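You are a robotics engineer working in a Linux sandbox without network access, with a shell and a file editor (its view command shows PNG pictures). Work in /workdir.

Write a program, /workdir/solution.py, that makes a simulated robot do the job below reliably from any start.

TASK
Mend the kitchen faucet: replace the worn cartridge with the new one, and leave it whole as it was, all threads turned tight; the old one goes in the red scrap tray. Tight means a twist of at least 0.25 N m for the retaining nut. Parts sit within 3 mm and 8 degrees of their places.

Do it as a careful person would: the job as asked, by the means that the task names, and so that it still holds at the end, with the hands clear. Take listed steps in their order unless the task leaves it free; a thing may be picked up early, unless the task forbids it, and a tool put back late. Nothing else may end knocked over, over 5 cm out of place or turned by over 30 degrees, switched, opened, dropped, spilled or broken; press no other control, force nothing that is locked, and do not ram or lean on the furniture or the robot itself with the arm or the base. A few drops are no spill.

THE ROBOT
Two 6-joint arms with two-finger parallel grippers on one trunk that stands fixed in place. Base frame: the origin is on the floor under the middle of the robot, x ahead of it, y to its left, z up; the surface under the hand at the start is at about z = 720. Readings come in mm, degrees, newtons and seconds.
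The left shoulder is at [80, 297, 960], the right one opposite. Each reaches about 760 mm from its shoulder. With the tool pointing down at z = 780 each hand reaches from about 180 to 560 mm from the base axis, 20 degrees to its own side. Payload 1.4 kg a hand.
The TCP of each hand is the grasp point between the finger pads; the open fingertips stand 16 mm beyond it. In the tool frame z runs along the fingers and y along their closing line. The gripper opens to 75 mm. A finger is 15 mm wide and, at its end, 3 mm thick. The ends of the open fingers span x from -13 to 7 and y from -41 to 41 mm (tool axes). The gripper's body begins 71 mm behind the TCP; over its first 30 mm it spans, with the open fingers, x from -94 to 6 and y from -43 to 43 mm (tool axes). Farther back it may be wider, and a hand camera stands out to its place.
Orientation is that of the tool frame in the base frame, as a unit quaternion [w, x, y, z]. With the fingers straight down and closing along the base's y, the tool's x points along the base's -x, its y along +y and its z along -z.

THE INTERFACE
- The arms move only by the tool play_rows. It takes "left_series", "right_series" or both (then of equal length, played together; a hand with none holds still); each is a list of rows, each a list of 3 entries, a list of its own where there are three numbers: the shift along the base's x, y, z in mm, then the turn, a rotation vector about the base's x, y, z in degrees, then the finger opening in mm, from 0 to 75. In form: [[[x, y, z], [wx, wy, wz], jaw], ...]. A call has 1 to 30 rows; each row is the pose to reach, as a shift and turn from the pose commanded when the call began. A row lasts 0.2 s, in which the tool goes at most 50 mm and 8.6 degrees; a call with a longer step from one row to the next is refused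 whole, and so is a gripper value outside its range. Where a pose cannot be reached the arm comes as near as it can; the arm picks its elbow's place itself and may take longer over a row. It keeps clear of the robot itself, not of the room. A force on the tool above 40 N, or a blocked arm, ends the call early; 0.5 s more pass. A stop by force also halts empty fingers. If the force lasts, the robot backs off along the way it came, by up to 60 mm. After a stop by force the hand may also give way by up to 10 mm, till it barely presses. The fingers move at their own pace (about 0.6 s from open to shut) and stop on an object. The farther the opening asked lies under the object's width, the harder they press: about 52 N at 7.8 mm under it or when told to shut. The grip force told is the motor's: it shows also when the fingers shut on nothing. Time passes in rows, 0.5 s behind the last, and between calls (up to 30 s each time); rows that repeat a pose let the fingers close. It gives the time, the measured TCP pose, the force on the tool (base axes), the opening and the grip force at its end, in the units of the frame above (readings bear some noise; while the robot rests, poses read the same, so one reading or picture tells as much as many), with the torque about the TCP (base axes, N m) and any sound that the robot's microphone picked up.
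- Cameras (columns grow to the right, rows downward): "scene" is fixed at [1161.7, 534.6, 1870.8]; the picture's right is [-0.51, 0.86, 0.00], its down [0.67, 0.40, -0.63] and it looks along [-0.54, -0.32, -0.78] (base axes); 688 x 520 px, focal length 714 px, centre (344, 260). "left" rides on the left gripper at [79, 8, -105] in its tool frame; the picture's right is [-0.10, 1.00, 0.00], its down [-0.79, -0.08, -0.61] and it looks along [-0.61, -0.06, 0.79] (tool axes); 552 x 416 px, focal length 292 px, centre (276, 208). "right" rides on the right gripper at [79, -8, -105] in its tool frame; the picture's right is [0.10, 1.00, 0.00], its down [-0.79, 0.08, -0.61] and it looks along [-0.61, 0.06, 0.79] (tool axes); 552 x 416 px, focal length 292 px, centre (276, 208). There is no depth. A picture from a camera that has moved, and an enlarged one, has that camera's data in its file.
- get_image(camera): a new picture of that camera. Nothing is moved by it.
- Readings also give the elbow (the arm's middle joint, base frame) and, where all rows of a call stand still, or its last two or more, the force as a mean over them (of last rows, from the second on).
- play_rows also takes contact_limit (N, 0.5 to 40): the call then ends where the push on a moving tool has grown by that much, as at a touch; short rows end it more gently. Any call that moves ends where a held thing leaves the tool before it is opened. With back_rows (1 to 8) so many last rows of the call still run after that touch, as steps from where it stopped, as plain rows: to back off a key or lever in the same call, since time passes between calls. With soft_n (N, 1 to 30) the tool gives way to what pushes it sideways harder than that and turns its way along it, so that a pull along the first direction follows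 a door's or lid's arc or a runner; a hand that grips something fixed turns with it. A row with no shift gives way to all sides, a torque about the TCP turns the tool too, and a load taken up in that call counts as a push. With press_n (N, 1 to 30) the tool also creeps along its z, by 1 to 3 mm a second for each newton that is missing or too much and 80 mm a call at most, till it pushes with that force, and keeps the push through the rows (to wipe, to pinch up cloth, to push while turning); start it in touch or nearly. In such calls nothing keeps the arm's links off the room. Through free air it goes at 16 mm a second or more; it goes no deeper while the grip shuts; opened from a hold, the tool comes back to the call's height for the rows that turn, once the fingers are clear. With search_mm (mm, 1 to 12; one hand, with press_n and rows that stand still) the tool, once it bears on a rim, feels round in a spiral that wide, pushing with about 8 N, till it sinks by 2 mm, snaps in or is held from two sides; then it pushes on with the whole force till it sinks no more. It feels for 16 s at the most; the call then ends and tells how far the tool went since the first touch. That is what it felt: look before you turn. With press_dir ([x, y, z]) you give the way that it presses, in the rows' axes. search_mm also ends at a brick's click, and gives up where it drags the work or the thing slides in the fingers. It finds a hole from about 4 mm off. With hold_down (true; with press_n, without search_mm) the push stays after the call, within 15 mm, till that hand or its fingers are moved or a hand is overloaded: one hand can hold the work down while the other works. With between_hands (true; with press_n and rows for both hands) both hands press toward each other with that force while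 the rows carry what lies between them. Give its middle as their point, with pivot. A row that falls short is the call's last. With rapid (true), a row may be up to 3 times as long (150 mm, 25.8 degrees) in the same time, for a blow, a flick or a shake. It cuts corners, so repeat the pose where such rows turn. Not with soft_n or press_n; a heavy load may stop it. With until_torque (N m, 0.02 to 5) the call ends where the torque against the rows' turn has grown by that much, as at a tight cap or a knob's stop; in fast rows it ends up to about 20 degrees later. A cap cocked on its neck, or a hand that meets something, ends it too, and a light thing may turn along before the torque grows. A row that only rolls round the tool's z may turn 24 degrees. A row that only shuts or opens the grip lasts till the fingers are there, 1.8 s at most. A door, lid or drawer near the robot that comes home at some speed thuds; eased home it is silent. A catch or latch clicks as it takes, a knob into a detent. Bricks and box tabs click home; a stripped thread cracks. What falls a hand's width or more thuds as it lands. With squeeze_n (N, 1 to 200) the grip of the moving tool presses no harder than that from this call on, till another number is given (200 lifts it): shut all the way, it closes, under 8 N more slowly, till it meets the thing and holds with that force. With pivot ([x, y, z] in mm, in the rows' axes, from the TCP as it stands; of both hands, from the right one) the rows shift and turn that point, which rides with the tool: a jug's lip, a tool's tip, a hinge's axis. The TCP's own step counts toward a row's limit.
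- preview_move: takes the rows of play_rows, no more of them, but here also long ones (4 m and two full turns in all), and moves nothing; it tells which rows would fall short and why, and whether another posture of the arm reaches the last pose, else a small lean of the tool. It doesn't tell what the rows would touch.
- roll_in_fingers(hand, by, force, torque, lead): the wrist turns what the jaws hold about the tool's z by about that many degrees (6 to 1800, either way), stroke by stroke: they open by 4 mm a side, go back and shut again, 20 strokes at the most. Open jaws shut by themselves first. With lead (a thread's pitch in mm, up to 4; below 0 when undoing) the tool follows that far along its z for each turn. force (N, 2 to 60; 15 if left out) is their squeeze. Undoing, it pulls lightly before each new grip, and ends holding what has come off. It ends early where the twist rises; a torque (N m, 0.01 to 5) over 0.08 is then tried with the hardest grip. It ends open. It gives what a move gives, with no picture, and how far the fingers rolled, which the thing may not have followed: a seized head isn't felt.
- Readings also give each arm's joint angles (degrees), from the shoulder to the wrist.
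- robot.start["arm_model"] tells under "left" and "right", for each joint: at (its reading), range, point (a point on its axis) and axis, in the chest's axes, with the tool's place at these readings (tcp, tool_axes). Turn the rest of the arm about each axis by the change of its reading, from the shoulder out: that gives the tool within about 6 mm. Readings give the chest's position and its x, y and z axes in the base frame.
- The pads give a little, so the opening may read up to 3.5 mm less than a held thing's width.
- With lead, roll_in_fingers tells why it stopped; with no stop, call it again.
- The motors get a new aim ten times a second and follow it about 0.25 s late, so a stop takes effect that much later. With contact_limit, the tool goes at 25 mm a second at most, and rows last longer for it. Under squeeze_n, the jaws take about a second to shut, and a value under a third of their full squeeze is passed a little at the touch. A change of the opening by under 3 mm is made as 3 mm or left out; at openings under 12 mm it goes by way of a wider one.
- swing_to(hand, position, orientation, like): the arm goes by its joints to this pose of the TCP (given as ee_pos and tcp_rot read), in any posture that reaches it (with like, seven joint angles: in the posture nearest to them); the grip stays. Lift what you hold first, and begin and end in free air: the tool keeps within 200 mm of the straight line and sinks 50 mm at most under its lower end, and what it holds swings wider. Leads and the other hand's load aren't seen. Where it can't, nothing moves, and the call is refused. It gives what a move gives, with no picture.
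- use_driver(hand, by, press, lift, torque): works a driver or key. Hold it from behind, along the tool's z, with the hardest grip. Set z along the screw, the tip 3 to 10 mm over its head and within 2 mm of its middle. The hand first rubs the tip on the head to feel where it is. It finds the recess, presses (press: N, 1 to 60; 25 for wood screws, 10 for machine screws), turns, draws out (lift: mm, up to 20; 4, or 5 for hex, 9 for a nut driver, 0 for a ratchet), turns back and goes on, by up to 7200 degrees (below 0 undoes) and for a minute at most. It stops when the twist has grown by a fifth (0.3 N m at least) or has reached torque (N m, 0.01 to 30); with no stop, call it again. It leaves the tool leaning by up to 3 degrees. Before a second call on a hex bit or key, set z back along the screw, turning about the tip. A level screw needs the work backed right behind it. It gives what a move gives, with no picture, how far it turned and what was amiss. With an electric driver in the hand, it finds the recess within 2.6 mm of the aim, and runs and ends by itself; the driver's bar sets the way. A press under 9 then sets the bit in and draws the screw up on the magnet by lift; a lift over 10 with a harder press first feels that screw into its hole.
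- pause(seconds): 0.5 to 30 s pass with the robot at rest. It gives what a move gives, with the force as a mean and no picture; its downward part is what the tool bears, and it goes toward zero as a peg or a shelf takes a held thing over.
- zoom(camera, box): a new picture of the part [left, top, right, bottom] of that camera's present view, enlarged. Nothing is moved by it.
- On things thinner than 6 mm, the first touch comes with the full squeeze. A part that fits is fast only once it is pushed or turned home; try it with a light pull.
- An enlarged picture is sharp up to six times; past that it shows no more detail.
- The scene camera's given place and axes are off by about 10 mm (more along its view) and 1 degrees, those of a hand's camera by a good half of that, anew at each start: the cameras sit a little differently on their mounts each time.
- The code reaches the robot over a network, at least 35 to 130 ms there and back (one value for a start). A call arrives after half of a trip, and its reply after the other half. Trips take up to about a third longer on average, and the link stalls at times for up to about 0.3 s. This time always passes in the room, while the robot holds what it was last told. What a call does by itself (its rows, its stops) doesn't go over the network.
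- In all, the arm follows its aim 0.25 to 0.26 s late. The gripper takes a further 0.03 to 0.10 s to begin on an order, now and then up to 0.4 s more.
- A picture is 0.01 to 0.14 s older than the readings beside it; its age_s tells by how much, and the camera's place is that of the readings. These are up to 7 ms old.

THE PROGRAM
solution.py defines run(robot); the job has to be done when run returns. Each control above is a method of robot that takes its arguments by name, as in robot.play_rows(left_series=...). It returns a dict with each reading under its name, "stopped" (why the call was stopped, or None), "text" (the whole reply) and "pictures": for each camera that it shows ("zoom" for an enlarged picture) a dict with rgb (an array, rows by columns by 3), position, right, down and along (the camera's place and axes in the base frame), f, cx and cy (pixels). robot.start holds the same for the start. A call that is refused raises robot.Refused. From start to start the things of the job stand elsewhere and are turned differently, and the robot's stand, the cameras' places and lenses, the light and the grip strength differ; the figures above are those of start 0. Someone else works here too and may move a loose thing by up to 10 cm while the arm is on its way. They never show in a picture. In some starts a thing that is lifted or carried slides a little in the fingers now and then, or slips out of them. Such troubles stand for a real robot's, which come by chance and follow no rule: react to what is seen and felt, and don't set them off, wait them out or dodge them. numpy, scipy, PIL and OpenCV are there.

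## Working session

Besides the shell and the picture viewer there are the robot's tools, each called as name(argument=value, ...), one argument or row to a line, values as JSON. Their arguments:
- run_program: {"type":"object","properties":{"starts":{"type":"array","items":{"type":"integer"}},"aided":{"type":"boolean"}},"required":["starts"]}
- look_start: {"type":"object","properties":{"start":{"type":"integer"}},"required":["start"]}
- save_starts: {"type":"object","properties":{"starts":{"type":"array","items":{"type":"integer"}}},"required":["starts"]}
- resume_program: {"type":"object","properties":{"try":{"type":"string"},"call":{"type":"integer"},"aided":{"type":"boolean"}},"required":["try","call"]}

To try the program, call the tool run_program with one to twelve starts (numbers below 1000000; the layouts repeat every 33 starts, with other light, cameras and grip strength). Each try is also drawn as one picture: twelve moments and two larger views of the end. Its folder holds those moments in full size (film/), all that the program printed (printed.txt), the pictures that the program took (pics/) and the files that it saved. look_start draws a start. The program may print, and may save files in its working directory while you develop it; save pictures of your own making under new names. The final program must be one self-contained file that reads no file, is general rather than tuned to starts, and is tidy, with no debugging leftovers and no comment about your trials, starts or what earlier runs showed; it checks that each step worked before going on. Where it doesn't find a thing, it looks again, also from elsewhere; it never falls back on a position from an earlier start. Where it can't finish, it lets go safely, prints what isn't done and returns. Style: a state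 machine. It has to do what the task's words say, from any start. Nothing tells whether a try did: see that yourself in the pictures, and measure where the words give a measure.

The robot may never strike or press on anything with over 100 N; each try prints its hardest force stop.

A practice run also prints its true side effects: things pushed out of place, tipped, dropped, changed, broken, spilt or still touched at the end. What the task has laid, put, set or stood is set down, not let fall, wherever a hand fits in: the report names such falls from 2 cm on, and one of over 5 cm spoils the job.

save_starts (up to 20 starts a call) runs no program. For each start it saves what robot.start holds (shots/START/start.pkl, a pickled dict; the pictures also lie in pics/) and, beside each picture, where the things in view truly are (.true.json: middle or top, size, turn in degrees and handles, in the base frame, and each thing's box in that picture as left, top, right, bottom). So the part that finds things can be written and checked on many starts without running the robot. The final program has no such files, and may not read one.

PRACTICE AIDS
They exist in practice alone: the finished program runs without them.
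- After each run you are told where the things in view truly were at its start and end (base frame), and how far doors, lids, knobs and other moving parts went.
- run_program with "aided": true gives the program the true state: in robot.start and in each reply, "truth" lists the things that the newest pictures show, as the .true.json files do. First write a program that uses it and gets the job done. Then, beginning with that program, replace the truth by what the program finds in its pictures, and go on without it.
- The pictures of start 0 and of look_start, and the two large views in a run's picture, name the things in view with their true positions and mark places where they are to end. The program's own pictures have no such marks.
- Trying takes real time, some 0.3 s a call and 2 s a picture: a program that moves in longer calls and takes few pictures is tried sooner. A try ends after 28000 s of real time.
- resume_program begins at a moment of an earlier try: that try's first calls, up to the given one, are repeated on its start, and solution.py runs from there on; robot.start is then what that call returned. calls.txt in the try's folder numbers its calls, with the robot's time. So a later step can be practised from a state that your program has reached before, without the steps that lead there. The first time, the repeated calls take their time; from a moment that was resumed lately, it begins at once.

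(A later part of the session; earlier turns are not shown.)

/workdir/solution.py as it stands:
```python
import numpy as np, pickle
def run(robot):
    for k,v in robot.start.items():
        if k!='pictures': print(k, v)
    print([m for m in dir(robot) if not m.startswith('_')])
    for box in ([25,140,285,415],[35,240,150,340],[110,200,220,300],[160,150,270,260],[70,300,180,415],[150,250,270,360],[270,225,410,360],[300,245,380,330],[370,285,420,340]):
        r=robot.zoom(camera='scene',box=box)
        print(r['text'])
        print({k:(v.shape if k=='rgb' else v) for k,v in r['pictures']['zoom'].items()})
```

View /workdir/tmp/all_scene.png

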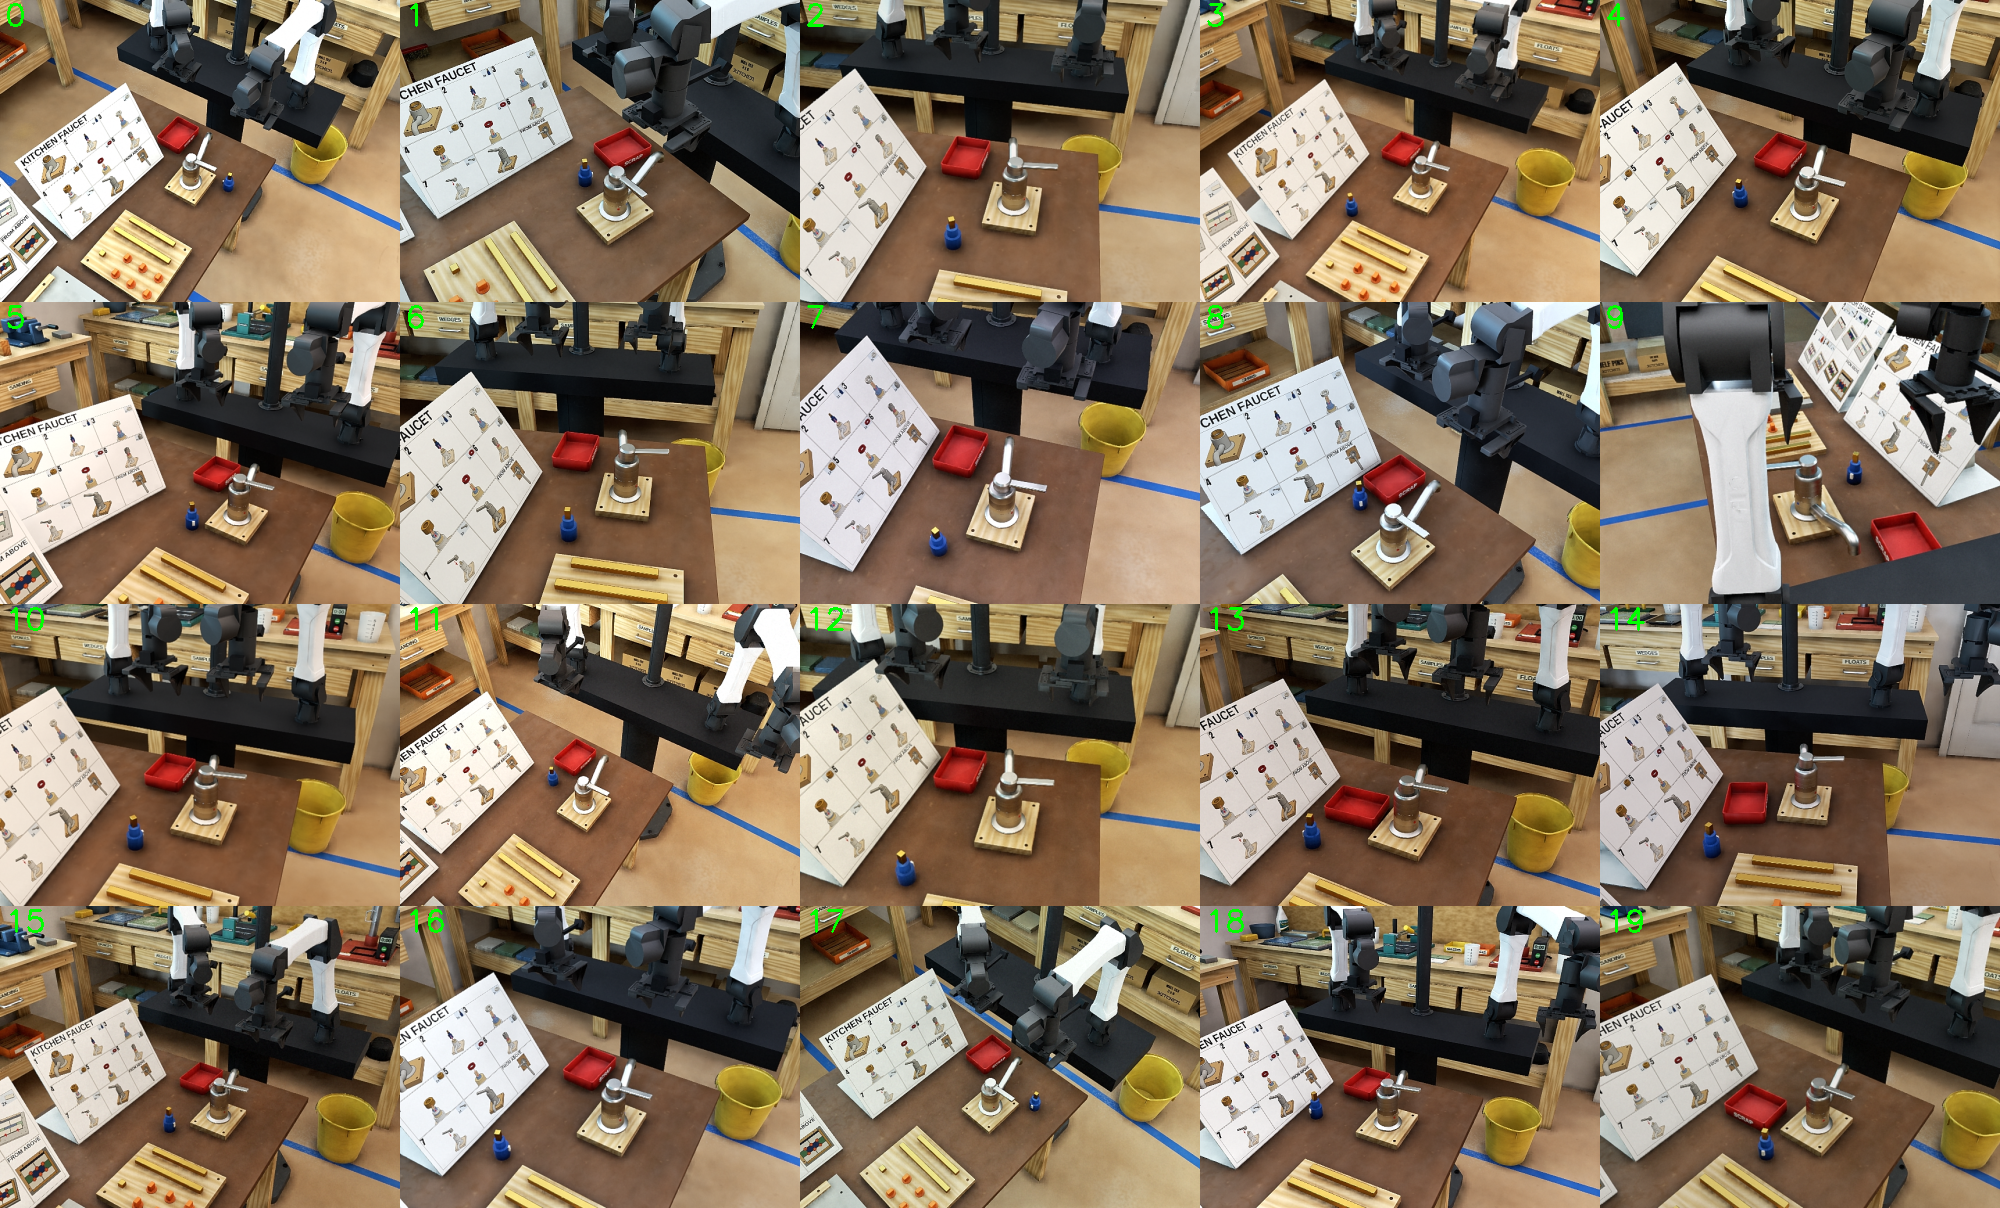

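```bash
cd /workdir; mkdir -p dev; cat > dev/base0.py <<'E'
import numpy as np, pickle, time, os
from scipy.spatial.transform import Rotation as Rot
np.set_printoptions(precision=2, suppress=True, linewidth=200)
def q2R(q): return Rot.from_quat([q[1],q[2],q[3],q[0]]).as_matrix()
def rv(v): return Rot.from_rotvec(np.radians(v)).as_matrix()
def logR(R): return np.degrees(Rot.from_matrix(R).as_rotvec())
DOWN=np.diag([-1.,1,-1])
def ori(yaw,pitch=0,roll=0):
    return rv([0,0,yaw])@rv([0,-pitch,0])@rv([roll,0,0])@DOWN
class Arm:
    def __init__(s,robot,side,r=None):
        s.robot=robot; s.side=side; s.r=r or robot.start; s.log=[]
        s.cp,s.cR=s.pose(); s.jaw=s.r[side+'_finger_gap']
    def pose(s): return np.array(s.r[s.side+'_ee_pos']),q2R(s.r[s.side+'_tcp_rot'])
    def note(s,tag,r):
        s.r={**s.r,**r}
        p,R=s.pose()
        print(tag,'t',r.get('t'),'p',p,'err',p-s.cp,logR(R@s.cR.T),'F',r.get(s.side+'_ft_force'),'M',r.get(s.side+'_moment'),'gap',r.get(s.side+'_finger_gap'),r.get(s.side+'_gripper_force'),'q',r.get(s.side+'_joint angles'),r['stopped'],list(r.get('pictures',{})))
    def go(s,p=None,R=None,jaw=None,v=30,w=7,hold=1,**kw):
        p=s.cp if p is None else np.array(p,float); R=s.cR if R is None else R
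        if jaw is not None: s.jaw=jaw
        d=p-s.cp; t=logR(R@s.cR.T)
        n=max(1,int(np.ceil(max(np.linalg.norm(d)/v,np.linalg.norm(t)/w))))
        while n>0:
            k=min(n,30-hold)
            rows=[[list(d*i/n),list(t*i/n),s.jaw] for i in range(1,k+1)]
            if k==n: rows+=[rows[-1]]*hold
            r=s.robot.play_rows(**{s.side+'_series':rows},**kw)
            s.cp=s.cp+d*k/n; s.cR=rv(t*k/n)@s.cR
            d=d*(n-k)/n; t=t*(n-k)/n; n-=k
            s.note('go',r)
            if r['stopped']: break
        return r
    def pic(s,cam=None):
        r=s.robot.get_image(camera=cam or s.side)
        return r
E
cat dev/base0.py - > solution.py <<'E'
def run(robot):
    print(os.getcwd(), os.listdir('.'), os.path.exists('/workdir/dev'))
    a=Arm(robot,'left')
    r=a.go([400,200,960],ori(-15,0))
    print(r['text']); print(r.keys())
    r=a.pic(); print(r['text']); print(r.keys())
    data=[]
    for p,R in [([440,150,930],ori(-20,0)),([470,120,920],ori(0,0)),([470,120,920],ori(-20,10)),([470,120,920],ori(-20,30)),([470,120,920],ori(-60,10)),([470,120,920],ori(-100,10)),([470,120,920],ori(-20,10)),([470,120,920],ori(30,10)),([470,120,920],ori(70,10)),([420,160,900],ori(-20,-10)),([400,200,880],ori(-20,10)),([400,250,880],ori(-50,20))]:
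        r=a.go(p,R)
        r2=a.pic()
        data.append((r,r2))
    for i in range(8):
        a.go(a.cp+[1,0,0])
    for i in range(8):
        a.go(a.cp-[1,0,0])
    for i in range(8):
        a.go(a.cp+[0,1,0])
    for i in range(8):
        a.go(a.cp+[0,0,1])
    for i in range(8):
        a.go(a.cp-[0,0,1])
    pickle.dump(data,open('data.pkl','wb'))
E
```

```text
(no output)
```

run_program(
  starts=[0],
  aided=true,
)

```text
start 0: the program ran to its end; ended at 67 s after 66 calls; force stops 0; side effects: none; picture: runs/003_start0/film.png
truly, at the start (base frame, mm): new cartridge middle [425.0, 233.0, 760.0], turned 15.0 degrees; dome cover middle [480.0, 120.0, 817.0], turned 180.0 degrees; lever handle middle [480.0, 156.0, 857.0], turned 180.0 degrees; red scrap tray top [330.0, -30.0, 724.0], turned 177.0 degrees; scrap tray middle [330.0, -30.0, 737.0], turned 177.0 degrees; faucet leaflet middle [632.0, -142.0, 853.0], turned 173.0 degrees
truly, at the end (base frame, mm): new cartridge middle [425.0, 233.0, 760.0], turned 15.0 degrees; dome cover middle [480.0, 120.0, 817.0], turned 180.0 degrees; lever handle middle [480.0, 156.0, 857.0], turned 180.0 degrees; red scrap tray top [330.0, -30.0, 724.0], turned 177.0 degrees; scrap tray middle [330.0, -30.0, 737.0], turned 177.0 degrees; short edge trim middle [707.0, 125.0, 740.0], turned -90.0 degrees; long edge trim middle [759.0, 125.0, 740.0], turned -90.0 degrees; faucet leaflet middle [632.0, -142.0, 853.0], turned 173.0 degrees; tee spacer middle [815.0, 225.0, 745.0], turned 180.0 degrees; tee spacer middle [815.0, 170.0, 745.0], turned 180.0 degrees
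.2 p [400.5 259.  881.8] err [ 0.5  1.  -1.2] [0.4  0.02 0.24] F [0.4, -0.2, -0.1] M [0.01, -0.01, -0.01] gap 75.0 0.1 q [5.2, 12.9, 0.0, 112.4, 40.3, 76.5, -42.9] None []
go t 55.2 p [400.4 258.4 882.4] err [ 0.4  0.4 -1.6] [ 0.41 -0.01  0.09] F [0.5, 0.1, -0.3] M [0.02, -0.03, -0.02] gap 75.0 0.2 q [5.3, 12.7, 0.0, 112.4, 40.4, 76.5, -42.9] None []
go t 56.2 p [400.4 258.9 882.9] err [ 0.4  0.9 -2.1] [ 0.39 -0.    0.19] F [-0.1, 0.1, 0.0] M [-0.01, 0.01, 0.05] gap 75.0 0.0 q [5.2, 12.7, 0.0, 112.2, 40.5, 76.5, -42.9] None []
go t 57.2 p [400.3 258.4 884.1] err [ 0.3  0.4 -1.9] [ 0.36 -0.11  0.1 ] F [0.3, 0.4, 0.0] M [0.04, 0.01, 0.01] gap 75.0 0.2 q [5.4, 12.6, 0.0, 112.2, 40.7, 76.5, -42.9] None []
go t 58.2 p [399.8 258.8 885.6] err [-0.2  0.8 -1.4] [ 0.39 -0.    0.19] F [-0.2, 0.4, -1.1] M [0.0, -0.01, 0.0] gap 75.0 0.0 q [5.3, 12.4, 0.0, 112.1, 41.0, 76.5, -42.9] None []
go t 59.2 p [399.8 258.8 885.6] err [-0.2  0.8 -2.4] [ 0.39 -0.    0.19] F [0.9, -0.5, -0.8] M [-0.04, 0.01, -0.03] gap 75.0 0.1 q [5.3, 12.4, 0.0, 112.1, 41.0, 76.5, -42.9] None []
go t 60.2 p [399.9 259.3 885.7] err [-0.1  1.3 -1.3] [ 0.39 -0.    0.19] F [-1.0, -0.1, -0.4] M [-0.01, -0.01, 0.01] gap 75.0 0.0 q [5.2, 12.4, 0.0, 112.0, 41.1, 76.5, -42.9] None []
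go t 61.2 p [399.6 258.6 885.5] err [-0.4  0.6 -0.5] [ 0.41 -0.01  0.09] F [0.5, 0.4, -0.2] M [-0.01, 0.02, 0.05] gap 75.0 0.1 q [5.3, 12.4, 0.0, 112.1, 41.1, 76.5, -42.9] None []
go t 62.2 p [399.2 259.6 885. ] err [-0.8  1.6  0. ] [0.45 0.12 0.23] F [1.1, 0.0, 0.2] M [0.02, 0.06, -0.02] gap 75.0 0.1 q [5.1, 12.4, 0.0, 112.2, 41.0, 76.5, -43.0] None []
go t 63.2 p [399.  259.4 884.1] err [-1.   1.4  0.1] [0.47 0.11 0.13] F [0.9, -0.1, 0.3] M [0.05, 0.0, 0.0] gap 75.0 0.1 q [5.2, 12.4, 0.0, 112.3, 40.8, 76.5, -43.0] None []
go t 64.2 p [399.2 259.1 883.2] err [-0.8  1.1  0.2] [ 0.39 -0.    0.19] F [0.3, -0.4, 0.9] M [0.01, -0.01, 0.03] gap 75.0 0.1 q [5.2, 12.5, 0.0, 112.6, 40.5, 76.5, -42.9] None []
go t 65.2 p [399.4 258.9 882.2] err [-0.6  0.9  0.2] [ 0.41 -0.01  0.09] F [0.0, 0.2, 0.4] M [-0.01, 0.06, 0.04] gap 75.0 0.1 q [5.2, 12.6, 0.0, 112.7, 40.2, 76.5, -42.9] None []
go t 66.2 p [399.3 258.9 882.1] err [-0.7  0.9  1.1] [ 0.41 -0.01  0.09] F [0.5, 0.5, 0.7] M [0.0, -0.01, 0.03] gap 75.0 0.1 q [5.2, 12.6, 0.0, 112.7, 40.2, 76.5, -42.9] None []
go t 67.2 p [399.7 258.9 881.2] err [-0.3  0.9  1.2] [ 0.41 -0.01  0.09] F [0.5, 0.5, 0.1] M [0.05, 0.01, 0.02] gap 75.0 0.1 q [5.3, 12.7, 0.0, 112.8, 40.0, 76.5, -42.9] None []
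```

```bash
cd /workdir; ls runs/002*/ runs/002*/pics; cat runs/002*/printed.txt
```

```text
ls: cannot access 'runs/002*/': No such file or directory
ls: cannot access 'runs/002*/pics': No such file or directory
cat: 'runs/002*/printed.txt': No such file or directory
```

```bash
cd /workdir; ls runs/003*/ runs/003*/pics; head -c 14000 runs/003*/printed.txt
```

```text
runs/003_start0/:
calls.txt
data.pkl
film
film.png
pics
printed.txt
solution.py

runs/003_start0/pics:
000_left.json
000_left.png
000_right.json
000_right.png
000_scene.json
000_scene.png
002_left.json
002_left.png
004_left.json
004_left.png
006_left.json
006_left.png
009_left.json
009_left.png
011_left.json
011_left.png
013_left.json
013_left.png
016_left.json
016_left.png
018_left.json
018_left.png
021_left.json
021_left.png
023_left.json
023_left.png
026_left.json
026_left.png
028_left.json
028_left.png
030_left.json
030_left.png
/workdir/runs/003_start0 ['.link', 'solution.py', 'printed.txt', 'pics'] True
go t 1.6 p [399.5 197.4 962.2] err [-0.5 -2.6  2.2] [-0.14 -0.21  0.3 ] F [-1.1, -0.3, -0.7] M [-0.02, -0.01, 0.01] gap 75.0 0.0 q [16.5, 28.4, 0.0, 73.0, 78.3, 89.9, 1.9] None []
t: 1.6
left_ee_pos: [399.5, 197.4, 962.2]
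left_tcp_rot: [0.002, 0.128, 0.992, -0.001]
left_ft_force: [-1.1, -0.3, -0.7]
left_moment: [-0.02, -0.01, 0.01]
left_finger_gap: 75.0
left_gripper_force: 0.0
left_joint angles: [16.5, 28.4, 0.0, 73.0, 78.3, 89.9, 1.9]
left_elbow: [200.1, 259.1, 1192.1]
right_ee_pos: [269.0, -48.9, 978.5]
right_tcp_rot: [0.0, -0.002, 1.0, 0.004]
right_ft_force: [0.6, 0.4, 0.0]
right_moment: [0.01, -0.02, 0.04]
right_finger_gap: 75.0
right_gripper_force: 0.0
right_joint angles: [44.7, 18.4, 0.0, 83.5, 77.9, 89.7, 44.5]
right_elbow: [133.8, -226.9, 1210.1]
left joints allow a turn about the tool's z of: [120.0, -120.0]
chest position: [0.0, 0.1, 960.1]
chest axes: [[1.0, 0.0, 0.0], [0.0, 1.0, 0.0], [0.0, 0.0, 1.0]]
dict_keys(['stopped', 'text', 't', 'left_ee_pos', 'left_tcp_rot', 'left_ft_force', 'left_moment', 'left_finger_gap', 'left_gripper_force', 'left_joint angles', 'left_elbow', 'right_ee_pos', 'right_tcp_rot', 'right_ft_force', 'right_moment', 'right_finger_gap', 'right_gripper_force', 'right_joint angles', 'right_elbow', "left joints allow a turn about the tool's z of", 'chest position', 'chest axes', 'truth', 'pictures'])
taken
dict_keys(['stopped', 'text', 'taken', 'truth', 'pictures'])
go t 3.1 p [438.1 148.7 929.2] err [-1.9 -1.3 -0.8] [0.04 0.23 0.08] F [2.3, -1.6, -0.5] M [-0.01, 0.04, -0.02] gap 75.0 0.0 q [21.6, 43.1, 0.0, 56.9, 80.1, 89.9, 1.7] None []
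go t 4.6 p [469.7 118.6 919.8] err [-0.3 -1.4 -0.2] [-0.46 -0.92 -0.23] F [-0.9, 0.9, 0.1] M [-0.03, -0.04, 0.02] gap 75.0 0.0 q [21.8, 55.5, 0.0, 36.6, 87.0, 89.9, 21.6] None []
go t 6.3 p [468.1 120.3 918.8] err [-1.9  0.3 -1.2] [0.11 0.67 0.23] F [1.3, -1.4, 0.4] M [-0.02, -0.01, 0.02] gap 75.0 0.1 q [23.6, 42.4, 0.0, 59.6, 68.6, 90.5, 3.8] None []
go t 7.8 p [468.2 120.4 918.5] err [-1.8  0.4 -1.5] [0.08 0.59 0.09] F [1.3, -0.4, -0.3] M [0.01, 0.03, -0.01] gap 75.0 0.0 q [24.1, 22.3, 0.0, 94.1, 34.2, 91.9, 3.7] None []
go t 10.1 p [471.2 120.3 920.3] err [1.2 0.3 0.3] [ 0.01 -0.05  0.44] F [0.0, 0.6, -0.2] M [-0.03, -0.05, 0.0] gap 75.0 0.1 q [24.7, 42.3, 0.0, 59.3, 70.1, 84.4, -34.5] None []
go t 12.2 p [470.3 120.6 918.7] err [ 0.3  0.6 -1.3] [0.4  0.11 0.54] F [-0.9, 0.2, -0.9] M [0.01, -0.02, 0.0] gap 75.0 0.1 q [25.5, 42.1, 0.0, 59.9, 75.5, 80.7, -73.7] None []
go t 15.5 p [469.9 119.3 921. ] err [-0.1 -0.7  1. ] [-0.25  0.25 -0.5 ] F [-0.7, 0.9, -0.5] M [0.0, -0.03, -0.01] gap 75.0 0.1 q [23.6, 42.4, 0.0, 59.1, 68.7, 90.2, 3.1] None []
go t 18.0 p [470.  120.  919.5] err [ 0.   0.  -0.5] [-0.37  0.41 -0.49] F [1.5, -0.7, -0.5] M [0.01, -0.01, 0.0] gap 75.0 0.0 q [22.1, 42.1, 0.0, 59.7, 72.1, 97.4, 51.3] None []
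go t 20.1 p [470.  119.7 918.8] err [ 0.  -0.3 -1.2] [-0.2  -0.06 -0.37] F [1.2, -0.1, 0.3] M [-0.02, -0.03, 0.02] gap 75.0 0.1 q [21.8, 41.6, 0.0, 60.7, 77.9, 99.8, 91.6] None []
go t 23.8 p [421.1 159.7 900.3] err [ 1.1 -0.3  0.3] [ 0.07 -0.35  0.34] F [0.2, -0.2, 0.1] M [-0.01, -0.06, 0.01] gap 75.0 0.0 q [21.0, 49.0, 0.0, 55.6, 85.1, 89.9, 1.4] None []
go t 25.3 p [399.6 200.3 879.5] err [-0.4  0.3 -0.5] [0.26 0.18 0.26] F [1.5, -0.2, -0.1] M [0.04, 0.02, 0.01] gap 75.0 0.0 q [16.6, 21.8, 0.0, 100.7, 47.8, 89.6, -3.2] None []
go t 27.2 p [398.9 250.4 880. ] err [-1.1  0.4  0. ] [0.32 0.43 0.28] F [0.8, -0.2, -0.2] M [0.0, 0.04, 0.02] gap 75.0 0.0 q [6.7, 13.0, 0.0, 112.7, 39.8, 76.8, -41.3] None []
go t 28.3 p [399.4 250.6 879.9] err [-1.6  0.6 -0.1] [0.38 0.28 0.31] F [0.7, 0.1, 0.1] M [0.04, 0.02, 0.0] gap 75.0 0.0 q [6.6, 13.0, 0.0, 112.7, 39.6, 76.8, -41.4] None []
go t 29.3 p [399.4 250.6 879.8] err [-2.6  0.6 -0.2] [0.38 0.28 0.31] F [1.3, 0.0, 0.0] M [0.05, 0.05, 0.03] gap 75.0 0.0 q [6.6, 13.0, 0.0, 112.7, 39.6, 76.8, -41.4] None []
go t 30.3 p [401.4 250.1 879.7] err [-1.6  0.1 -0.3] [0.34 0.15 0.17] F [-1.0, 0.1, 0.7] M [0.0, 0.05, -0.01] gap 75.0 0.1 q [6.7, 13.4, 0.0, 112.3, 39.6, 76.8, -41.4] None []
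go t 31.3 p [402.5 250.  879.7] err [-1.5  0.  -0.3] [0.34 0.15 0.17] F [-0.8, -0.1, -0.3] M [-0.01, 0.03, 0.02] gap 75.0 0.0 q [6.7, 13.6, 0.0, 112.1, 39.6, 76.8, -41.4] None []
go t 32.3 p [403.3 250.  879.7] err [-1.7  0.  -0.3] [ 0.24 -0.06  0.18] F [0.0, 0.4, 0.6] M [-0.06, -0.01, 0.01] gap 75.0 0.1 q [6.7, 13.7, 0.0, 111.9, 39.6, 76.8, -41.4] None []
go t 33.3 p [405.4 250.7 879.7] err [-0.6  0.7 -0.3] [ 0.35 -0.1   0.2 ] F [-2.0, 0.2, 0.1] M [0.05, -0.02, 0.01] gap 75.0 0.1 q [6.5, 14.1, 0.0, 111.4, 39.6, 76.7, -41.6] None []
go t 34.3 p [405.5 250.7 879.7] err [-1.5  0.7 -0.3] [ 0.35 -0.1   0.2 ] F [-0.6, -0.1, 0.7] M [0.02, -0.01, 0.0] gap 75.0 0.0 q [6.5, 14.1, 0.0, 111.4, 39.6, 76.7, -41.6] None []
go t 35.3 p [407.  249.7 880. ] err [-1.  -0.3  0. ] [ 0.32 -0.22  0.11] F [-2.1, -0.3, -0.5] M [0.01, 0.0, -0.02] gap 75.0 0.1 q [6.6, 14.2, 0.0, 111.1, 39.6, 76.8, -41.6] None []
go t 36.3 p [407.  249.7 880. ] err [ 0.  -0.3  0. ] [ 0.32 -0.22  0.11] F [-0.8, -0.4, 0.4] M [0.03, 0.0, 0.02] gap 75.0 0.0 q [6.6, 14.3, 0.0, 111.1, 39.6, 76.7, -41.6] None []
go t 37.3 p [406.9 250.6 880.1] err [0.9 0.6 0.1] [ 0.32 -0.22  0.11] F [0.4, -0.3, 0.1] M [0.03, -0.03, 0.01] gap 75.0 0.1 q [6.5, 14.2, 0.0, 111.2, 39.7, 76.7, -41.6] None []
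go t 38.3 p [405.7 250.9 879.9] err [ 0.7  0.9 -0.1] [ 0.35 -0.1   0.2 ] F [1.2, -0.2, 0.7] M [0.02, -0.02, 0.03] gap 75.0 0.0 q [6.5, 14.1, 0.0, 111.4, 39.7, 76.7, -41.6] None []
go t 39.3 p [403.2 251.3 878.8] err [-0.8  1.3 -1.2] [0.35 0.17 0.22] F [0.5, -0.7, -0.6] M [0.04, 0.0, 0.02] gap 75.0 0.0 q [6.5, 13.9, 0.0, 111.9, 39.7, 76.7, -41.6] None []
go t 40.3 p [402.7 251.3 879. ] err [-0.3  1.3 -1. ] [0.35 0.17 0.22] F [0.4, -0.4, 0.4] M [0.01, 0.01, 0.0] gap 75.0 0.1 q [6.5, 13.7, 0.0, 112.0, 39.7, 76.7, -41.6] None []
go t 41.3 p [401.4 250.6 879.3] err [-0.6  0.6 -0.7] [0.36 0.14 0.07] F [0.5, 0.2, 0.4] M [0.0, 0.01, 0.01] gap 75.0 0.0 q [6.6, 13.4, 0.0, 112.3, 39.7, 76.7, -41.6] None []
go t 42.3 p [401.3 250.6 879.3] err [ 0.3  0.6 -0.7] [0.36 0.14 0.07] F [1.0, 0.3, -0.1] M [0.0, -0.02, -0.01] gap 75.0 0.1 q [6.6, 13.4, 0.0, 112.3, 39.7, 76.7, -41.6] None []
go t 43.3 p [400.3 250.8 879.6] err [ 0.3  0.8 -0.4] [0.36 0.14 0.07] F [1.8, 0.1, 0.1] M [0.0, -0.01, -0.02] gap 75.0 0.0 q [6.6, 13.2, 0.0, 112.5, 39.7, 76.7, -41.6] None []
go t 44.3 p [400.3 251.3 880.1] err [0.3 0.3 0.1] [0.29 0.05 0.18] F [1.7, 0.3, 1.0] M [0.03, 0.01, 0.0] gap 75.0 0.1 q [6.5, 13.1, 0.0, 112.6, 39.7, 76.7, -41.6] None []
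go t 45.3 p [399.9 251.8 879.7] err [-0.1 -0.2 -0.3] [0.36 0.14 0.07] F [0.0, -0.1, 0.5] M [-0.03, 0.04, 0.02] gap 75.0 0.0 q [6.4, 13.1, 0.0, 112.6, 39.7, 76.7, -41.7] None []
go t 46.3 p [400.2 253.4 879.3] err [ 0.2  0.4 -0.7] [0.45 0.12 0.23] F [0.5, -0.6, -0.5] M [0.02, -0.02, -0.03] gap 75.0 0.0 q [6.2, 13.1, 0.0, 112.6, 39.6, 76.7, -41.9] None []
go t 47.3 p [400.2 254.4 880. ] err [0.2 0.4 0. ] [ 0.39 -0.    0.19] F [0.4, -0.8, -1.5] M [0.01, -0.01, -0.02] gap 75.0 0.1 q [6.0, 13.1, 0.0, 112.6, 39.7, 76.7, -42.0] None []
go t 48.3 p [400.7 255.5 880.4] err [0.7 0.5 0.4] [ 0.35 -0.1   0.2 ] F [1.4, -0.3, -0.6] M [0.01, -0.03, 0.04] gap 75.0 0.1 q [5.8, 13.0, 0.0, 112.7, 39.7, 76.6, -42.3] None []
go t 49.3 p [400.9 256.7 880.2] err [0.9 0.7 0.2] [ 0.35 -0.1   0.2 ] F [0.8, -0.5, -0.4] M [-0.02, 0.0, -0.01] gap 75.0 0.0 q [5.6, 13.0, 0.0, 112.7, 39.7, 76.6, -42.5] None []
go t 50.2 p [401.2 257.9 880.2] err [1.2 0.9 0.2] [ 0.35 -0.1   0.2 ] F [-1.6, 0.8, -0.9] M [0.02, -0.01, -0.04] gap 75.0 0.1 q [5.4, 13.0, 0.0, 112.6, 39.7, 76.6, -42.7] None []
go t 51.2 p [401.5 259.3 880.4] err [1.5 1.3 0.4] [ 0.35 -0.1   0.2 ] F [0.3, 0.4, 1.3] M [0.02, -0.02, -0.01] gap 75.0 0.0 q [5.2, 13.0, 0.0, 112.7, 39.7, 76.5, -42.9] None []
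go t 52.2 p [400.6 259.3 880.4] err [ 0.6  1.3 -0.6] [0.4  0.02 0.24] F [0.8, 0.2, -0.3] M [0.01, -0.05, 0.0] gap 75.0 0.1 q [5.2, 13.0, 0.0, 112.6, 39.9, 76.5, -42.9] None []
go t 53.2 p [401.5 259.  881. ] err [ 1.5  1.  -1. ] [ 0.45 -0.15  0.22] F [-1.0, 0.1, -1.2] M [0.02, 0.02, 0.06] gap 75.0 0.0 q [5.2, 13.0, 0.0, 112.5, 39.9, 76.5, -42.9] None []
go t 54.2 p [400.5 259.  881.8] err [ 0.5  1.  -1.2] [0.4  0.02 0.24] F [0.4, -0.2, -0.1] M [0.01, -0.01, -0.01] gap 75.0 0.1 q [5.2, 12.9, 0.0, 112.4, 40.3, 76.5, -42.9] None []
go t 55.2 p [400.4 258.4 882.4] err [ 0.4  0.4 -1.6] [ 0.41 -0.01  0.09] F [0.5, 0.1, -0.3] M [0.02, -0.03, -0.02] gap 75.0 0.2 q [5.3, 12.7, 0.0, 112.4, 40.4, 76.5, -42.9] None []
go t 56.2 p [400.4 258.9 882.9] err [ 0.4  0.9 -2.1] [ 0.39 -0.    0.19] F [-0.1, 0.1, 0.0] M [-0.01, 0.01, 0.05] gap 75.0 0.0 q [5.2, 12.7, 0.0, 112.2, 40.5, 76.5, -42.9] None []
go t 57.2 p [400.3 258.4 884.1] err [ 0.3  0.4 -1.9] [ 0.36 -0.11  0.1 ] F [0.3, 0.4, 0.0] M [0.04, 0.01, 0.01] gap 75.0 0.2 q [5.4, 12.6, 0.0, 112.2, 40.7, 76.5, -42.9] None []
go t 58.2 p [399.8 258.8 885.6] err [-0.2  0.8 -1.4] [ 0.39 -0.    0.19] F [-0.2, 0.4, -1.1] M [0.0, -0.01, 0.0] gap 75.0 0.0 q [5.3, 12.4, 0.0, 112.1, 41.0, 76.5, -42.9] None []
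go t 59.2 p [399.8 258.8 885.6] err [-0.2  0.8 -2.4] [ 0.39 -0.    0.19] F [0.9, -0.5, -0.8] M [-0.04, 0.01, -0.03] gap 75.0 0.1 q [5.3, 12.4, 0.0, 112.1, 41.0, 76.5, -42.9] None []
go t 60.2 p [399.9 259.3 885.7] err [-0.1  1.3 -1.3] [ 0.39 -0.    0.19] F [-1.0, -0.1, -0.4] M [-0.01, -0.01, 0.01] gap 75.0 0.0 q [5.2, 12.4, 0.0, 112.0, 41.1, 76.5, -42.9] None []
go t 61.2 p [399.6 258.6 885.5] err [-0.4  0.6 -0.5] [ 0.41 -0.01  0.09] F [0.5, 0.4, -0.2] M [-0.01, 0.02, 0.05] gap 75.0 0.1 q [5.3, 12.4, 0.0, 112.1, 41.1, 76.5, -42.9] None []
go t 62.2 p [399.2 259.6 885. ] err [-0.8  1.6  0. ] [0.45 0.12 0.23] F [1.1, 0.0, 0.2] M [0.02, 0.06, -0.02] gap 75.0 0.1 q [5.1, 12.4, 0.0, 112.2, 41.0, 76.5, -43.0] None []
go t 63.2 p [399.  259.4 884.1] err [-1.   1.4  0.1] [0.47 0.11 0.13] F [0.9, -0.1, 0.3] M [0.05, 0.0, 0.0] gap 75.0 0.1 q [5.2, 12.4, 0.0, 112.3, 40.8, 76.5, -43.0] None []
go t 64.2 p [399.2 259.1 883.2] err [-0.8  1.1  0.2] [ 0.39 -0.    0.19] F [0.3, -0.4, 0.9] M [0.01, -0.01, 0.03] gap 75.0 0.1 q [5.2, 12.5, 0.0, 112.6, 40.5, 76.5, -42.9] None []
go t 65.2 p [399.4 258.9 882.2] err [-0.6  0.9  0.2] [ 0.41 -0.01  0.09] F [0.0, 0.2, 0.4] M [-0.01, 0.06, 0.04] gap 75.0 0.1 q [5.2, 12.6, 0.0, 112.7, 40.2, 76.5, -42.9] None []
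go t 66.2 p [399.3 258.9 882.1] err [-0.7  0.9  1.1] [ 0.41 -0.01  0.09] F [0.5, 0.5, 0.7] M [0.0, -0.01, 0.03] gap 75.0 0.1 q [5.2, 12.6, 0.0, 112.7, 40.2, 76.5, -42.9] None []
go t 67.2 p [399.7 258.9 881.2] err [-0.3  0.9  1.2] [ 0.41 -0.01  0.09] F [0.5, 0.5, 0.1] M [0.05, 0.01, 0.02] gap 75.0 0.1 q [5.3, 12.7, 0.0, 112.8, 40.0, 76.5, -42.9] None []
```

```bash
cd /workdir; cat > dev/mont.py <<'E'
import sys,cv2,numpy as np,glob,os
def mont(files,out,cols=3,w=552):
    ims=[]
    for f in files:
        im=cv2.imread(f) if isinstance(f,str) else f
        h=int(round(w*416/552))
        im=cv2.resize(im,(w,h),interpolation=cv2.INTER_AREA)
        if isinstance(f,str): cv2.putText(im,os.path.basename(f)[:-4],(5,18),0,.6,(0,255,0),2)
        ims.append(im)
    while len(ims)%cols: ims.append(np.zeros_like(ims[0]))
    cv2.imwrite(out,np.vstack([np.hstack(ims[i:i+cols]) for i in range(0,len(ims),cols)]))
if __name__=='__main__':
    mont(sys.argv[3:],'/workdir/tmp/m.png',int(sys.argv[1]),int(sys.argv[2]))
E
python3 dev/mont.py 4 480 $(ls runs/003*/pics/*left.png | tail -12)
```

```text
(no output)
```

View /workdir/tmp/m.png

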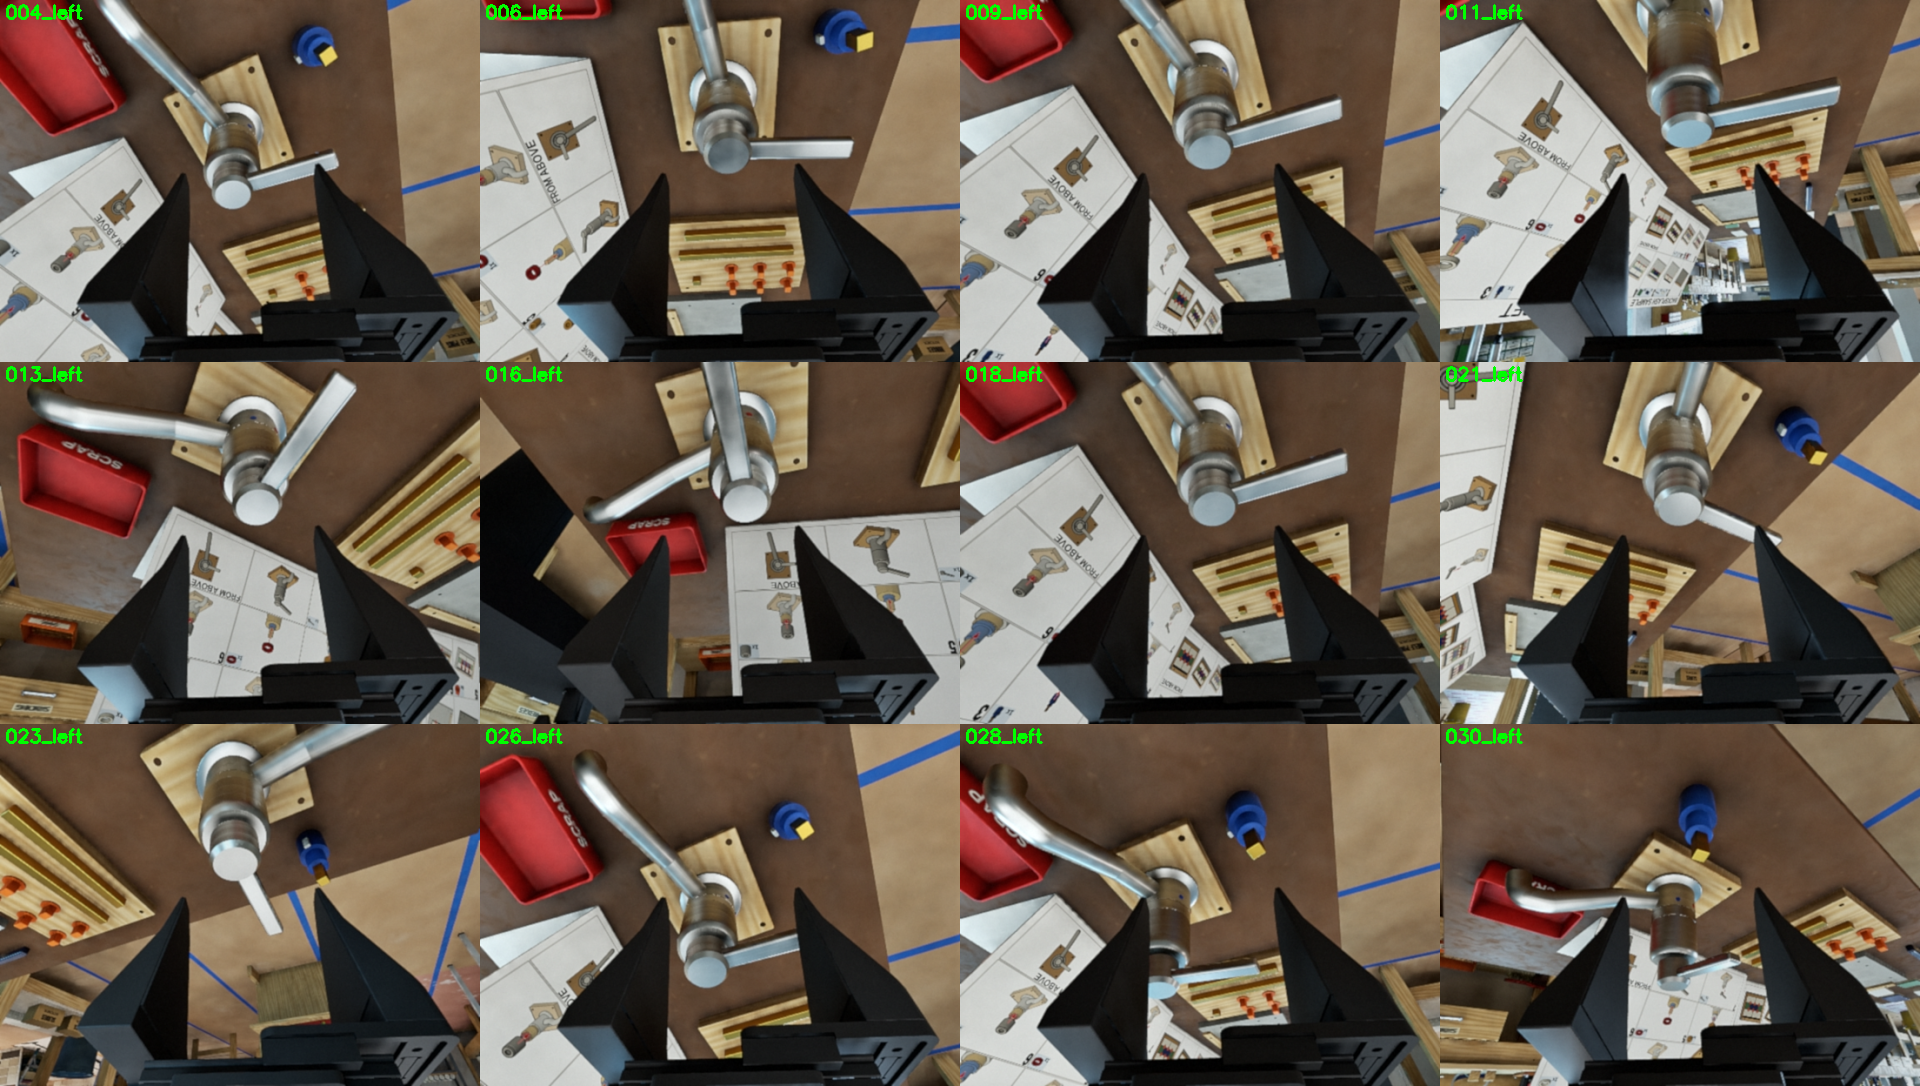

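```bash
cd /workdir; cat > dev/kin.py <<'E'
import numpy as np, pickle
from scipy.spatial.transform import Rotation as Rot
exec(open('/workdir/dev/base0.py').read())
def rod(a,t):
    K=np.array([[0,-a[2],a[1]],[a[2],0,-a[0]],[-a[1],a[0],0]])
    return np.eye(3)+np.sin(t)*K+(1-np.cos(t))*K@K
J=[0,1,3,4,5,6]
class Kin:
    def __init__(s,start,side='left'):
        m=start['arm_model'][side]
        s.at=np.array(m['at'])[J]; s.pt=np.array(m['point'])[J]+[0,0,960]; s.ax=np.array(m['axis'])[J]
        s.ax/=np.linalg.norm(s.ax,axis=1)[:,None]
        s.tcp=np.array(m['tcp'])+[0,0,960]; s.R=np.array(m['tool_axes']).T
        u,_,v=np.linalg.svd(s.R); s.R=u@v
        s.range=np.array(m['range'])[J]
    def fk(s,q,full=False):
        R=np.eye(3); t=np.zeros(3); pts=[]; axs=[]; Ts=[]
        for i in range(6):
            pts.append(R@s.pt[i]+t); axs.append(R@s.ax[i])
            Ri=rod(s.ax[i],np.radians(q[i]-s.at[i]))
            t=t+R@(s.pt[i]-Ri@s.pt[i]); R=R@Ri; Ts.append((R,t))
        if full: return R@s.tcp+t,R@s.R,np.array(pts),np.array(axs),Ts
        return R@s.tcp+t,R@s.R
E
cat > tmp/k.py <<'E'
exec(open('/workdir/dev/kin.py').read())
st=pickle.load(open('shots/0/start.pkl','rb'))
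k=Kin(st)
d=pickle.load(open('runs/003_start0/data.pkl','rb'))
for r,r2 in d:
    p,R=k.fk(np.array(r['left_joint angles'])[J])
    c=r2['pictures']['left']; Rm=q2R(r['left_tcp_rot']); pm=np.array(r['left_ee_pos'])
    C=np.array([c['right'],c['down'],c['along']]).T
    print(p-pm,logR(R@Rm.T),Rm.T@(c['position']-pm),logR(Rm.T@C))
for s in range(20):
    st=pickle.load(open(f'shots/{s}/start.pkl','rb')); k=Kin(st)
    p,R,pts,axs,_=k.fk([0,0,90,90,90,0],True)
    c=st['pictures']['left']; Rm=q2R(st['left_tcp_rot']); pm=np.array(st['left_ee_pos'])
    C=np.array([c['right'],c['down'],c['along']]).T
    print(s,p,logR(R@DOWN.T),Rm.T@(c['position']-pm),logR(Rm.T@C))
print(pts,axs)
E
python3 tmp/k.py
cat dev/base0.py - > solution.py <<'E'
def run(robot):
    a=Arm(robot,'left')
    data=[]
    def proj(c,P):
        d=np.array(P)-c['position']; z=d@c['along']
        return np.array([d@c['right']/z*c['f']+c['cx'],d@c['down']/z*c['f']+c['cy']])
    for p,R in [([440,150,930],ori(-20,0)),([450,130,920],ori(-20,10)),([450,120,930],ori(20,10)),([460,150,920],ori(-60,10)),([480,160,920],ori(-100,10)),([480,90,920],ori(70,10)),([420,160,900],ori(-20,-10)),([400,160,920],ori(-20,10)),([380,250,900],ori(-50,20)),([420,120,980],ori(0,-10)),([350,120,930],ori(0,20)),([430,40,930],ori(40,10)),([440,150,930],ori(-20,0)),]:
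        r=a.go(p,R)
        r2=a.pic()
        c=r2['pictures']['left']
        u=np.array([proj(c,[480+i*75,120+j*65,735]) for i in (-1,1) for j in (-1,1)]+[proj(c,[480,120,880])])
        lo=np.maximum(u.min(0)-20,0); hi=np.minimum(u.max(0)+20,[552,416])
        r3=robot.zoom(camera='left',box=[int(lo[0]),int(lo[1]),int(hi[0]),int(hi[1])])
        data.append((r,r2,r3))
    pickle.dump(data,open('data.pkl','wb'))
E
```

```text
[ 0.38 -0.23 -0.09] [-0.09 -0.1   0.03] [  79.7     7.67 -104.29] [-28.45 -31.4   91.7 ]
[-0.35 -0.04 -0.15] [0.04 0.12 0.03] [  79.57    7.65 -104.75] [-28.52 -31.32  91.71]
[ 0.09 -0.19 -0.34] [-0.03 -0.07  0.  ] [  79.67    7.78 -104.22] [-28.58 -31.38  91.76]
[ 0.04 -0.05 -0.33] [-0.04 -0.02 -0.03] [  79.77    7.77 -104.71] [-28.52 -31.43  91.72]
[ 0.12 -0.03 -0.14] [ 0.05 -0.06 -0.03] [  79.72    7.03 -104.65] [-28.44 -31.31  91.8 ]
[-0.05  0.1  -0.29] [0.01 0.02 0.05] [  79.24    7.1  -104.64] [-28.49 -31.3   91.77]
[-0.38 -0.14 -0.35] [ 0.01  0.06 -0.  ] [  79.8     7.51 -104.54] [-28.5  -31.35  91.72]
[-0.08 -0.05  0.16] [ 0.02 -0.13  0.07] [  79.82    8.02 -104.45] [-28.57 -31.36  91.6 ]
[ 0.14  0.08 -0.28] [-0.    0.06  0.15] [  79.23    7.83 -104.38] [-28.5  -31.26  91.7 ]
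[ 0.29  0.15 -0.22] [-0.04  0.02  0.06] [  79.48    8.09 -104.58] [-28.46 -31.36  91.71]
[ 0.13 -0.19  0.33] [-0.02  0.05 -0.08] [  79.61    8.06 -104.66] [-28.38 -31.3   91.8 ]
[-0.25  0.06 -0.08] [ 0.02 -0.07  0.03] [  79.87    7.22 -104.53] [-28.55 -31.33  91.78]
0 [ 281.01  300.04 1043.71] [0. 0. 0.] [  79.52    7.87 -104.34] [-28.4  -31.29  91.73]
1 [ 280.98  299.97 1043.72] [ 0.01 -0.   -0.  ] [  79.73    7.98 -104.65] [-28.35 -31.2   91.78]
2 [ 280.97  300.03 1043.73] [ 0.  0. -0.] [  78.42    7.95 -104.62] [-28.28 -31.23  91.76]
3 [ 280.98  299.99 1043.65] [-0.   -0.01 -0.  ] [  79.75    7.73 -104.77] [-28.39 -31.31  91.84]
4 [ 280.98  300.01 1043.68] [-0.    0.    0.01] [  78.82    8.47 -104.55] [-28.37 -31.44  91.69]
5 [ 281.04  300.06 1043.67] [-0. -0.  0.] [  79.21    7.71 -104.77] [-28.34 -31.31  91.64]
6 [ 280.96  300.01 1043.71] [0. 0. 0.] [  79.02    7.48 -104.46] [-28.42 -31.31  91.75]
7 [ 281.07  300.05 1043.71] [ 0.   -0.01 -0.  ] [  79.6     7.6  -104.55] [-28.41 -31.41  91.78]
8 [ 281.06  299.98 1043.74] [-0.   -0.   -0.01] [  79.73    7.84 -104.39] [-28.5  -31.39  91.77]
9 [ 280.96  300.05 1043.65] [ 0.    0.01 -0.  ] [  79.71    7.84 -104.75] [-28.43 -31.3   91.74]
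10 [ 281.01  300.07 1043.64] [-0.    0.01  0.  ] [  79.42    7.96 -104.55] [-28.4  -31.38  91.82]
11 [ 280.98  299.99 1043.74] [ 0.   -0.01 -0.01] [  78.86    7.71 -104.84] [-28.37 -31.4   91.78]
12 [ 281.06  300.03 1043.67] [-0.   -0.    0.01] [  79.97    7.31 -104.54] [-28.58 -31.35  91.8 ]
13 [ 281.1   300.02 1043.68] [-0. -0.  0.] [  79.25    8.49 -104.77] [-28.38 -31.44  91.85]
14 [ 280.97  300.   1043.66] [-0.  0. -0.] [  79.26    8.21 -104.58] [-28.48 -31.28  91.81]
15 [ 280.98  300.06 1043.69] [0.   0.   0.01] [  79.3     7.21 -104.64] [-28.52 -31.43  91.65]
16 [ 281.02  300.   1043.75] [-0. -0.  0.] [  79.06    8.1  -104.29] [-28.39 -31.31  91.7 ]
17 [ 280.94  300.03 1043.74] [0.01 0.01 0.  ] [  79.55    8.61 -104.53] [-28.3  -31.33  91.64]
18 [ 280.96  299.98 1043.69] [-0.01  0.01 -0.  ] [  79.36    7.61 -104.44] [-28.48 -31.26  91.8 ]
19 [ 280.96  299.97 1043.66] [-0. -0.  0.] [  79.86    7.49 -104.89] [-28.55 -31.3   91.79]
[[  60.    300.    919.1 ]
 [  80.04  299.99  960.  ]
 [  80.05  299.96 1223.96]
 [ 324.99  300.02 1284.01]
 [ 364.51  300.   1209.95]
 [ 324.93  300.01 1174.71]] [[ 0.  0. -1.]
 [-0.  1.  0.]
 [-0.  1.  0.]
 [-0.  1.  0.]
 [ 1.  0.  0.]
 [-0.  0.  1.]]
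```

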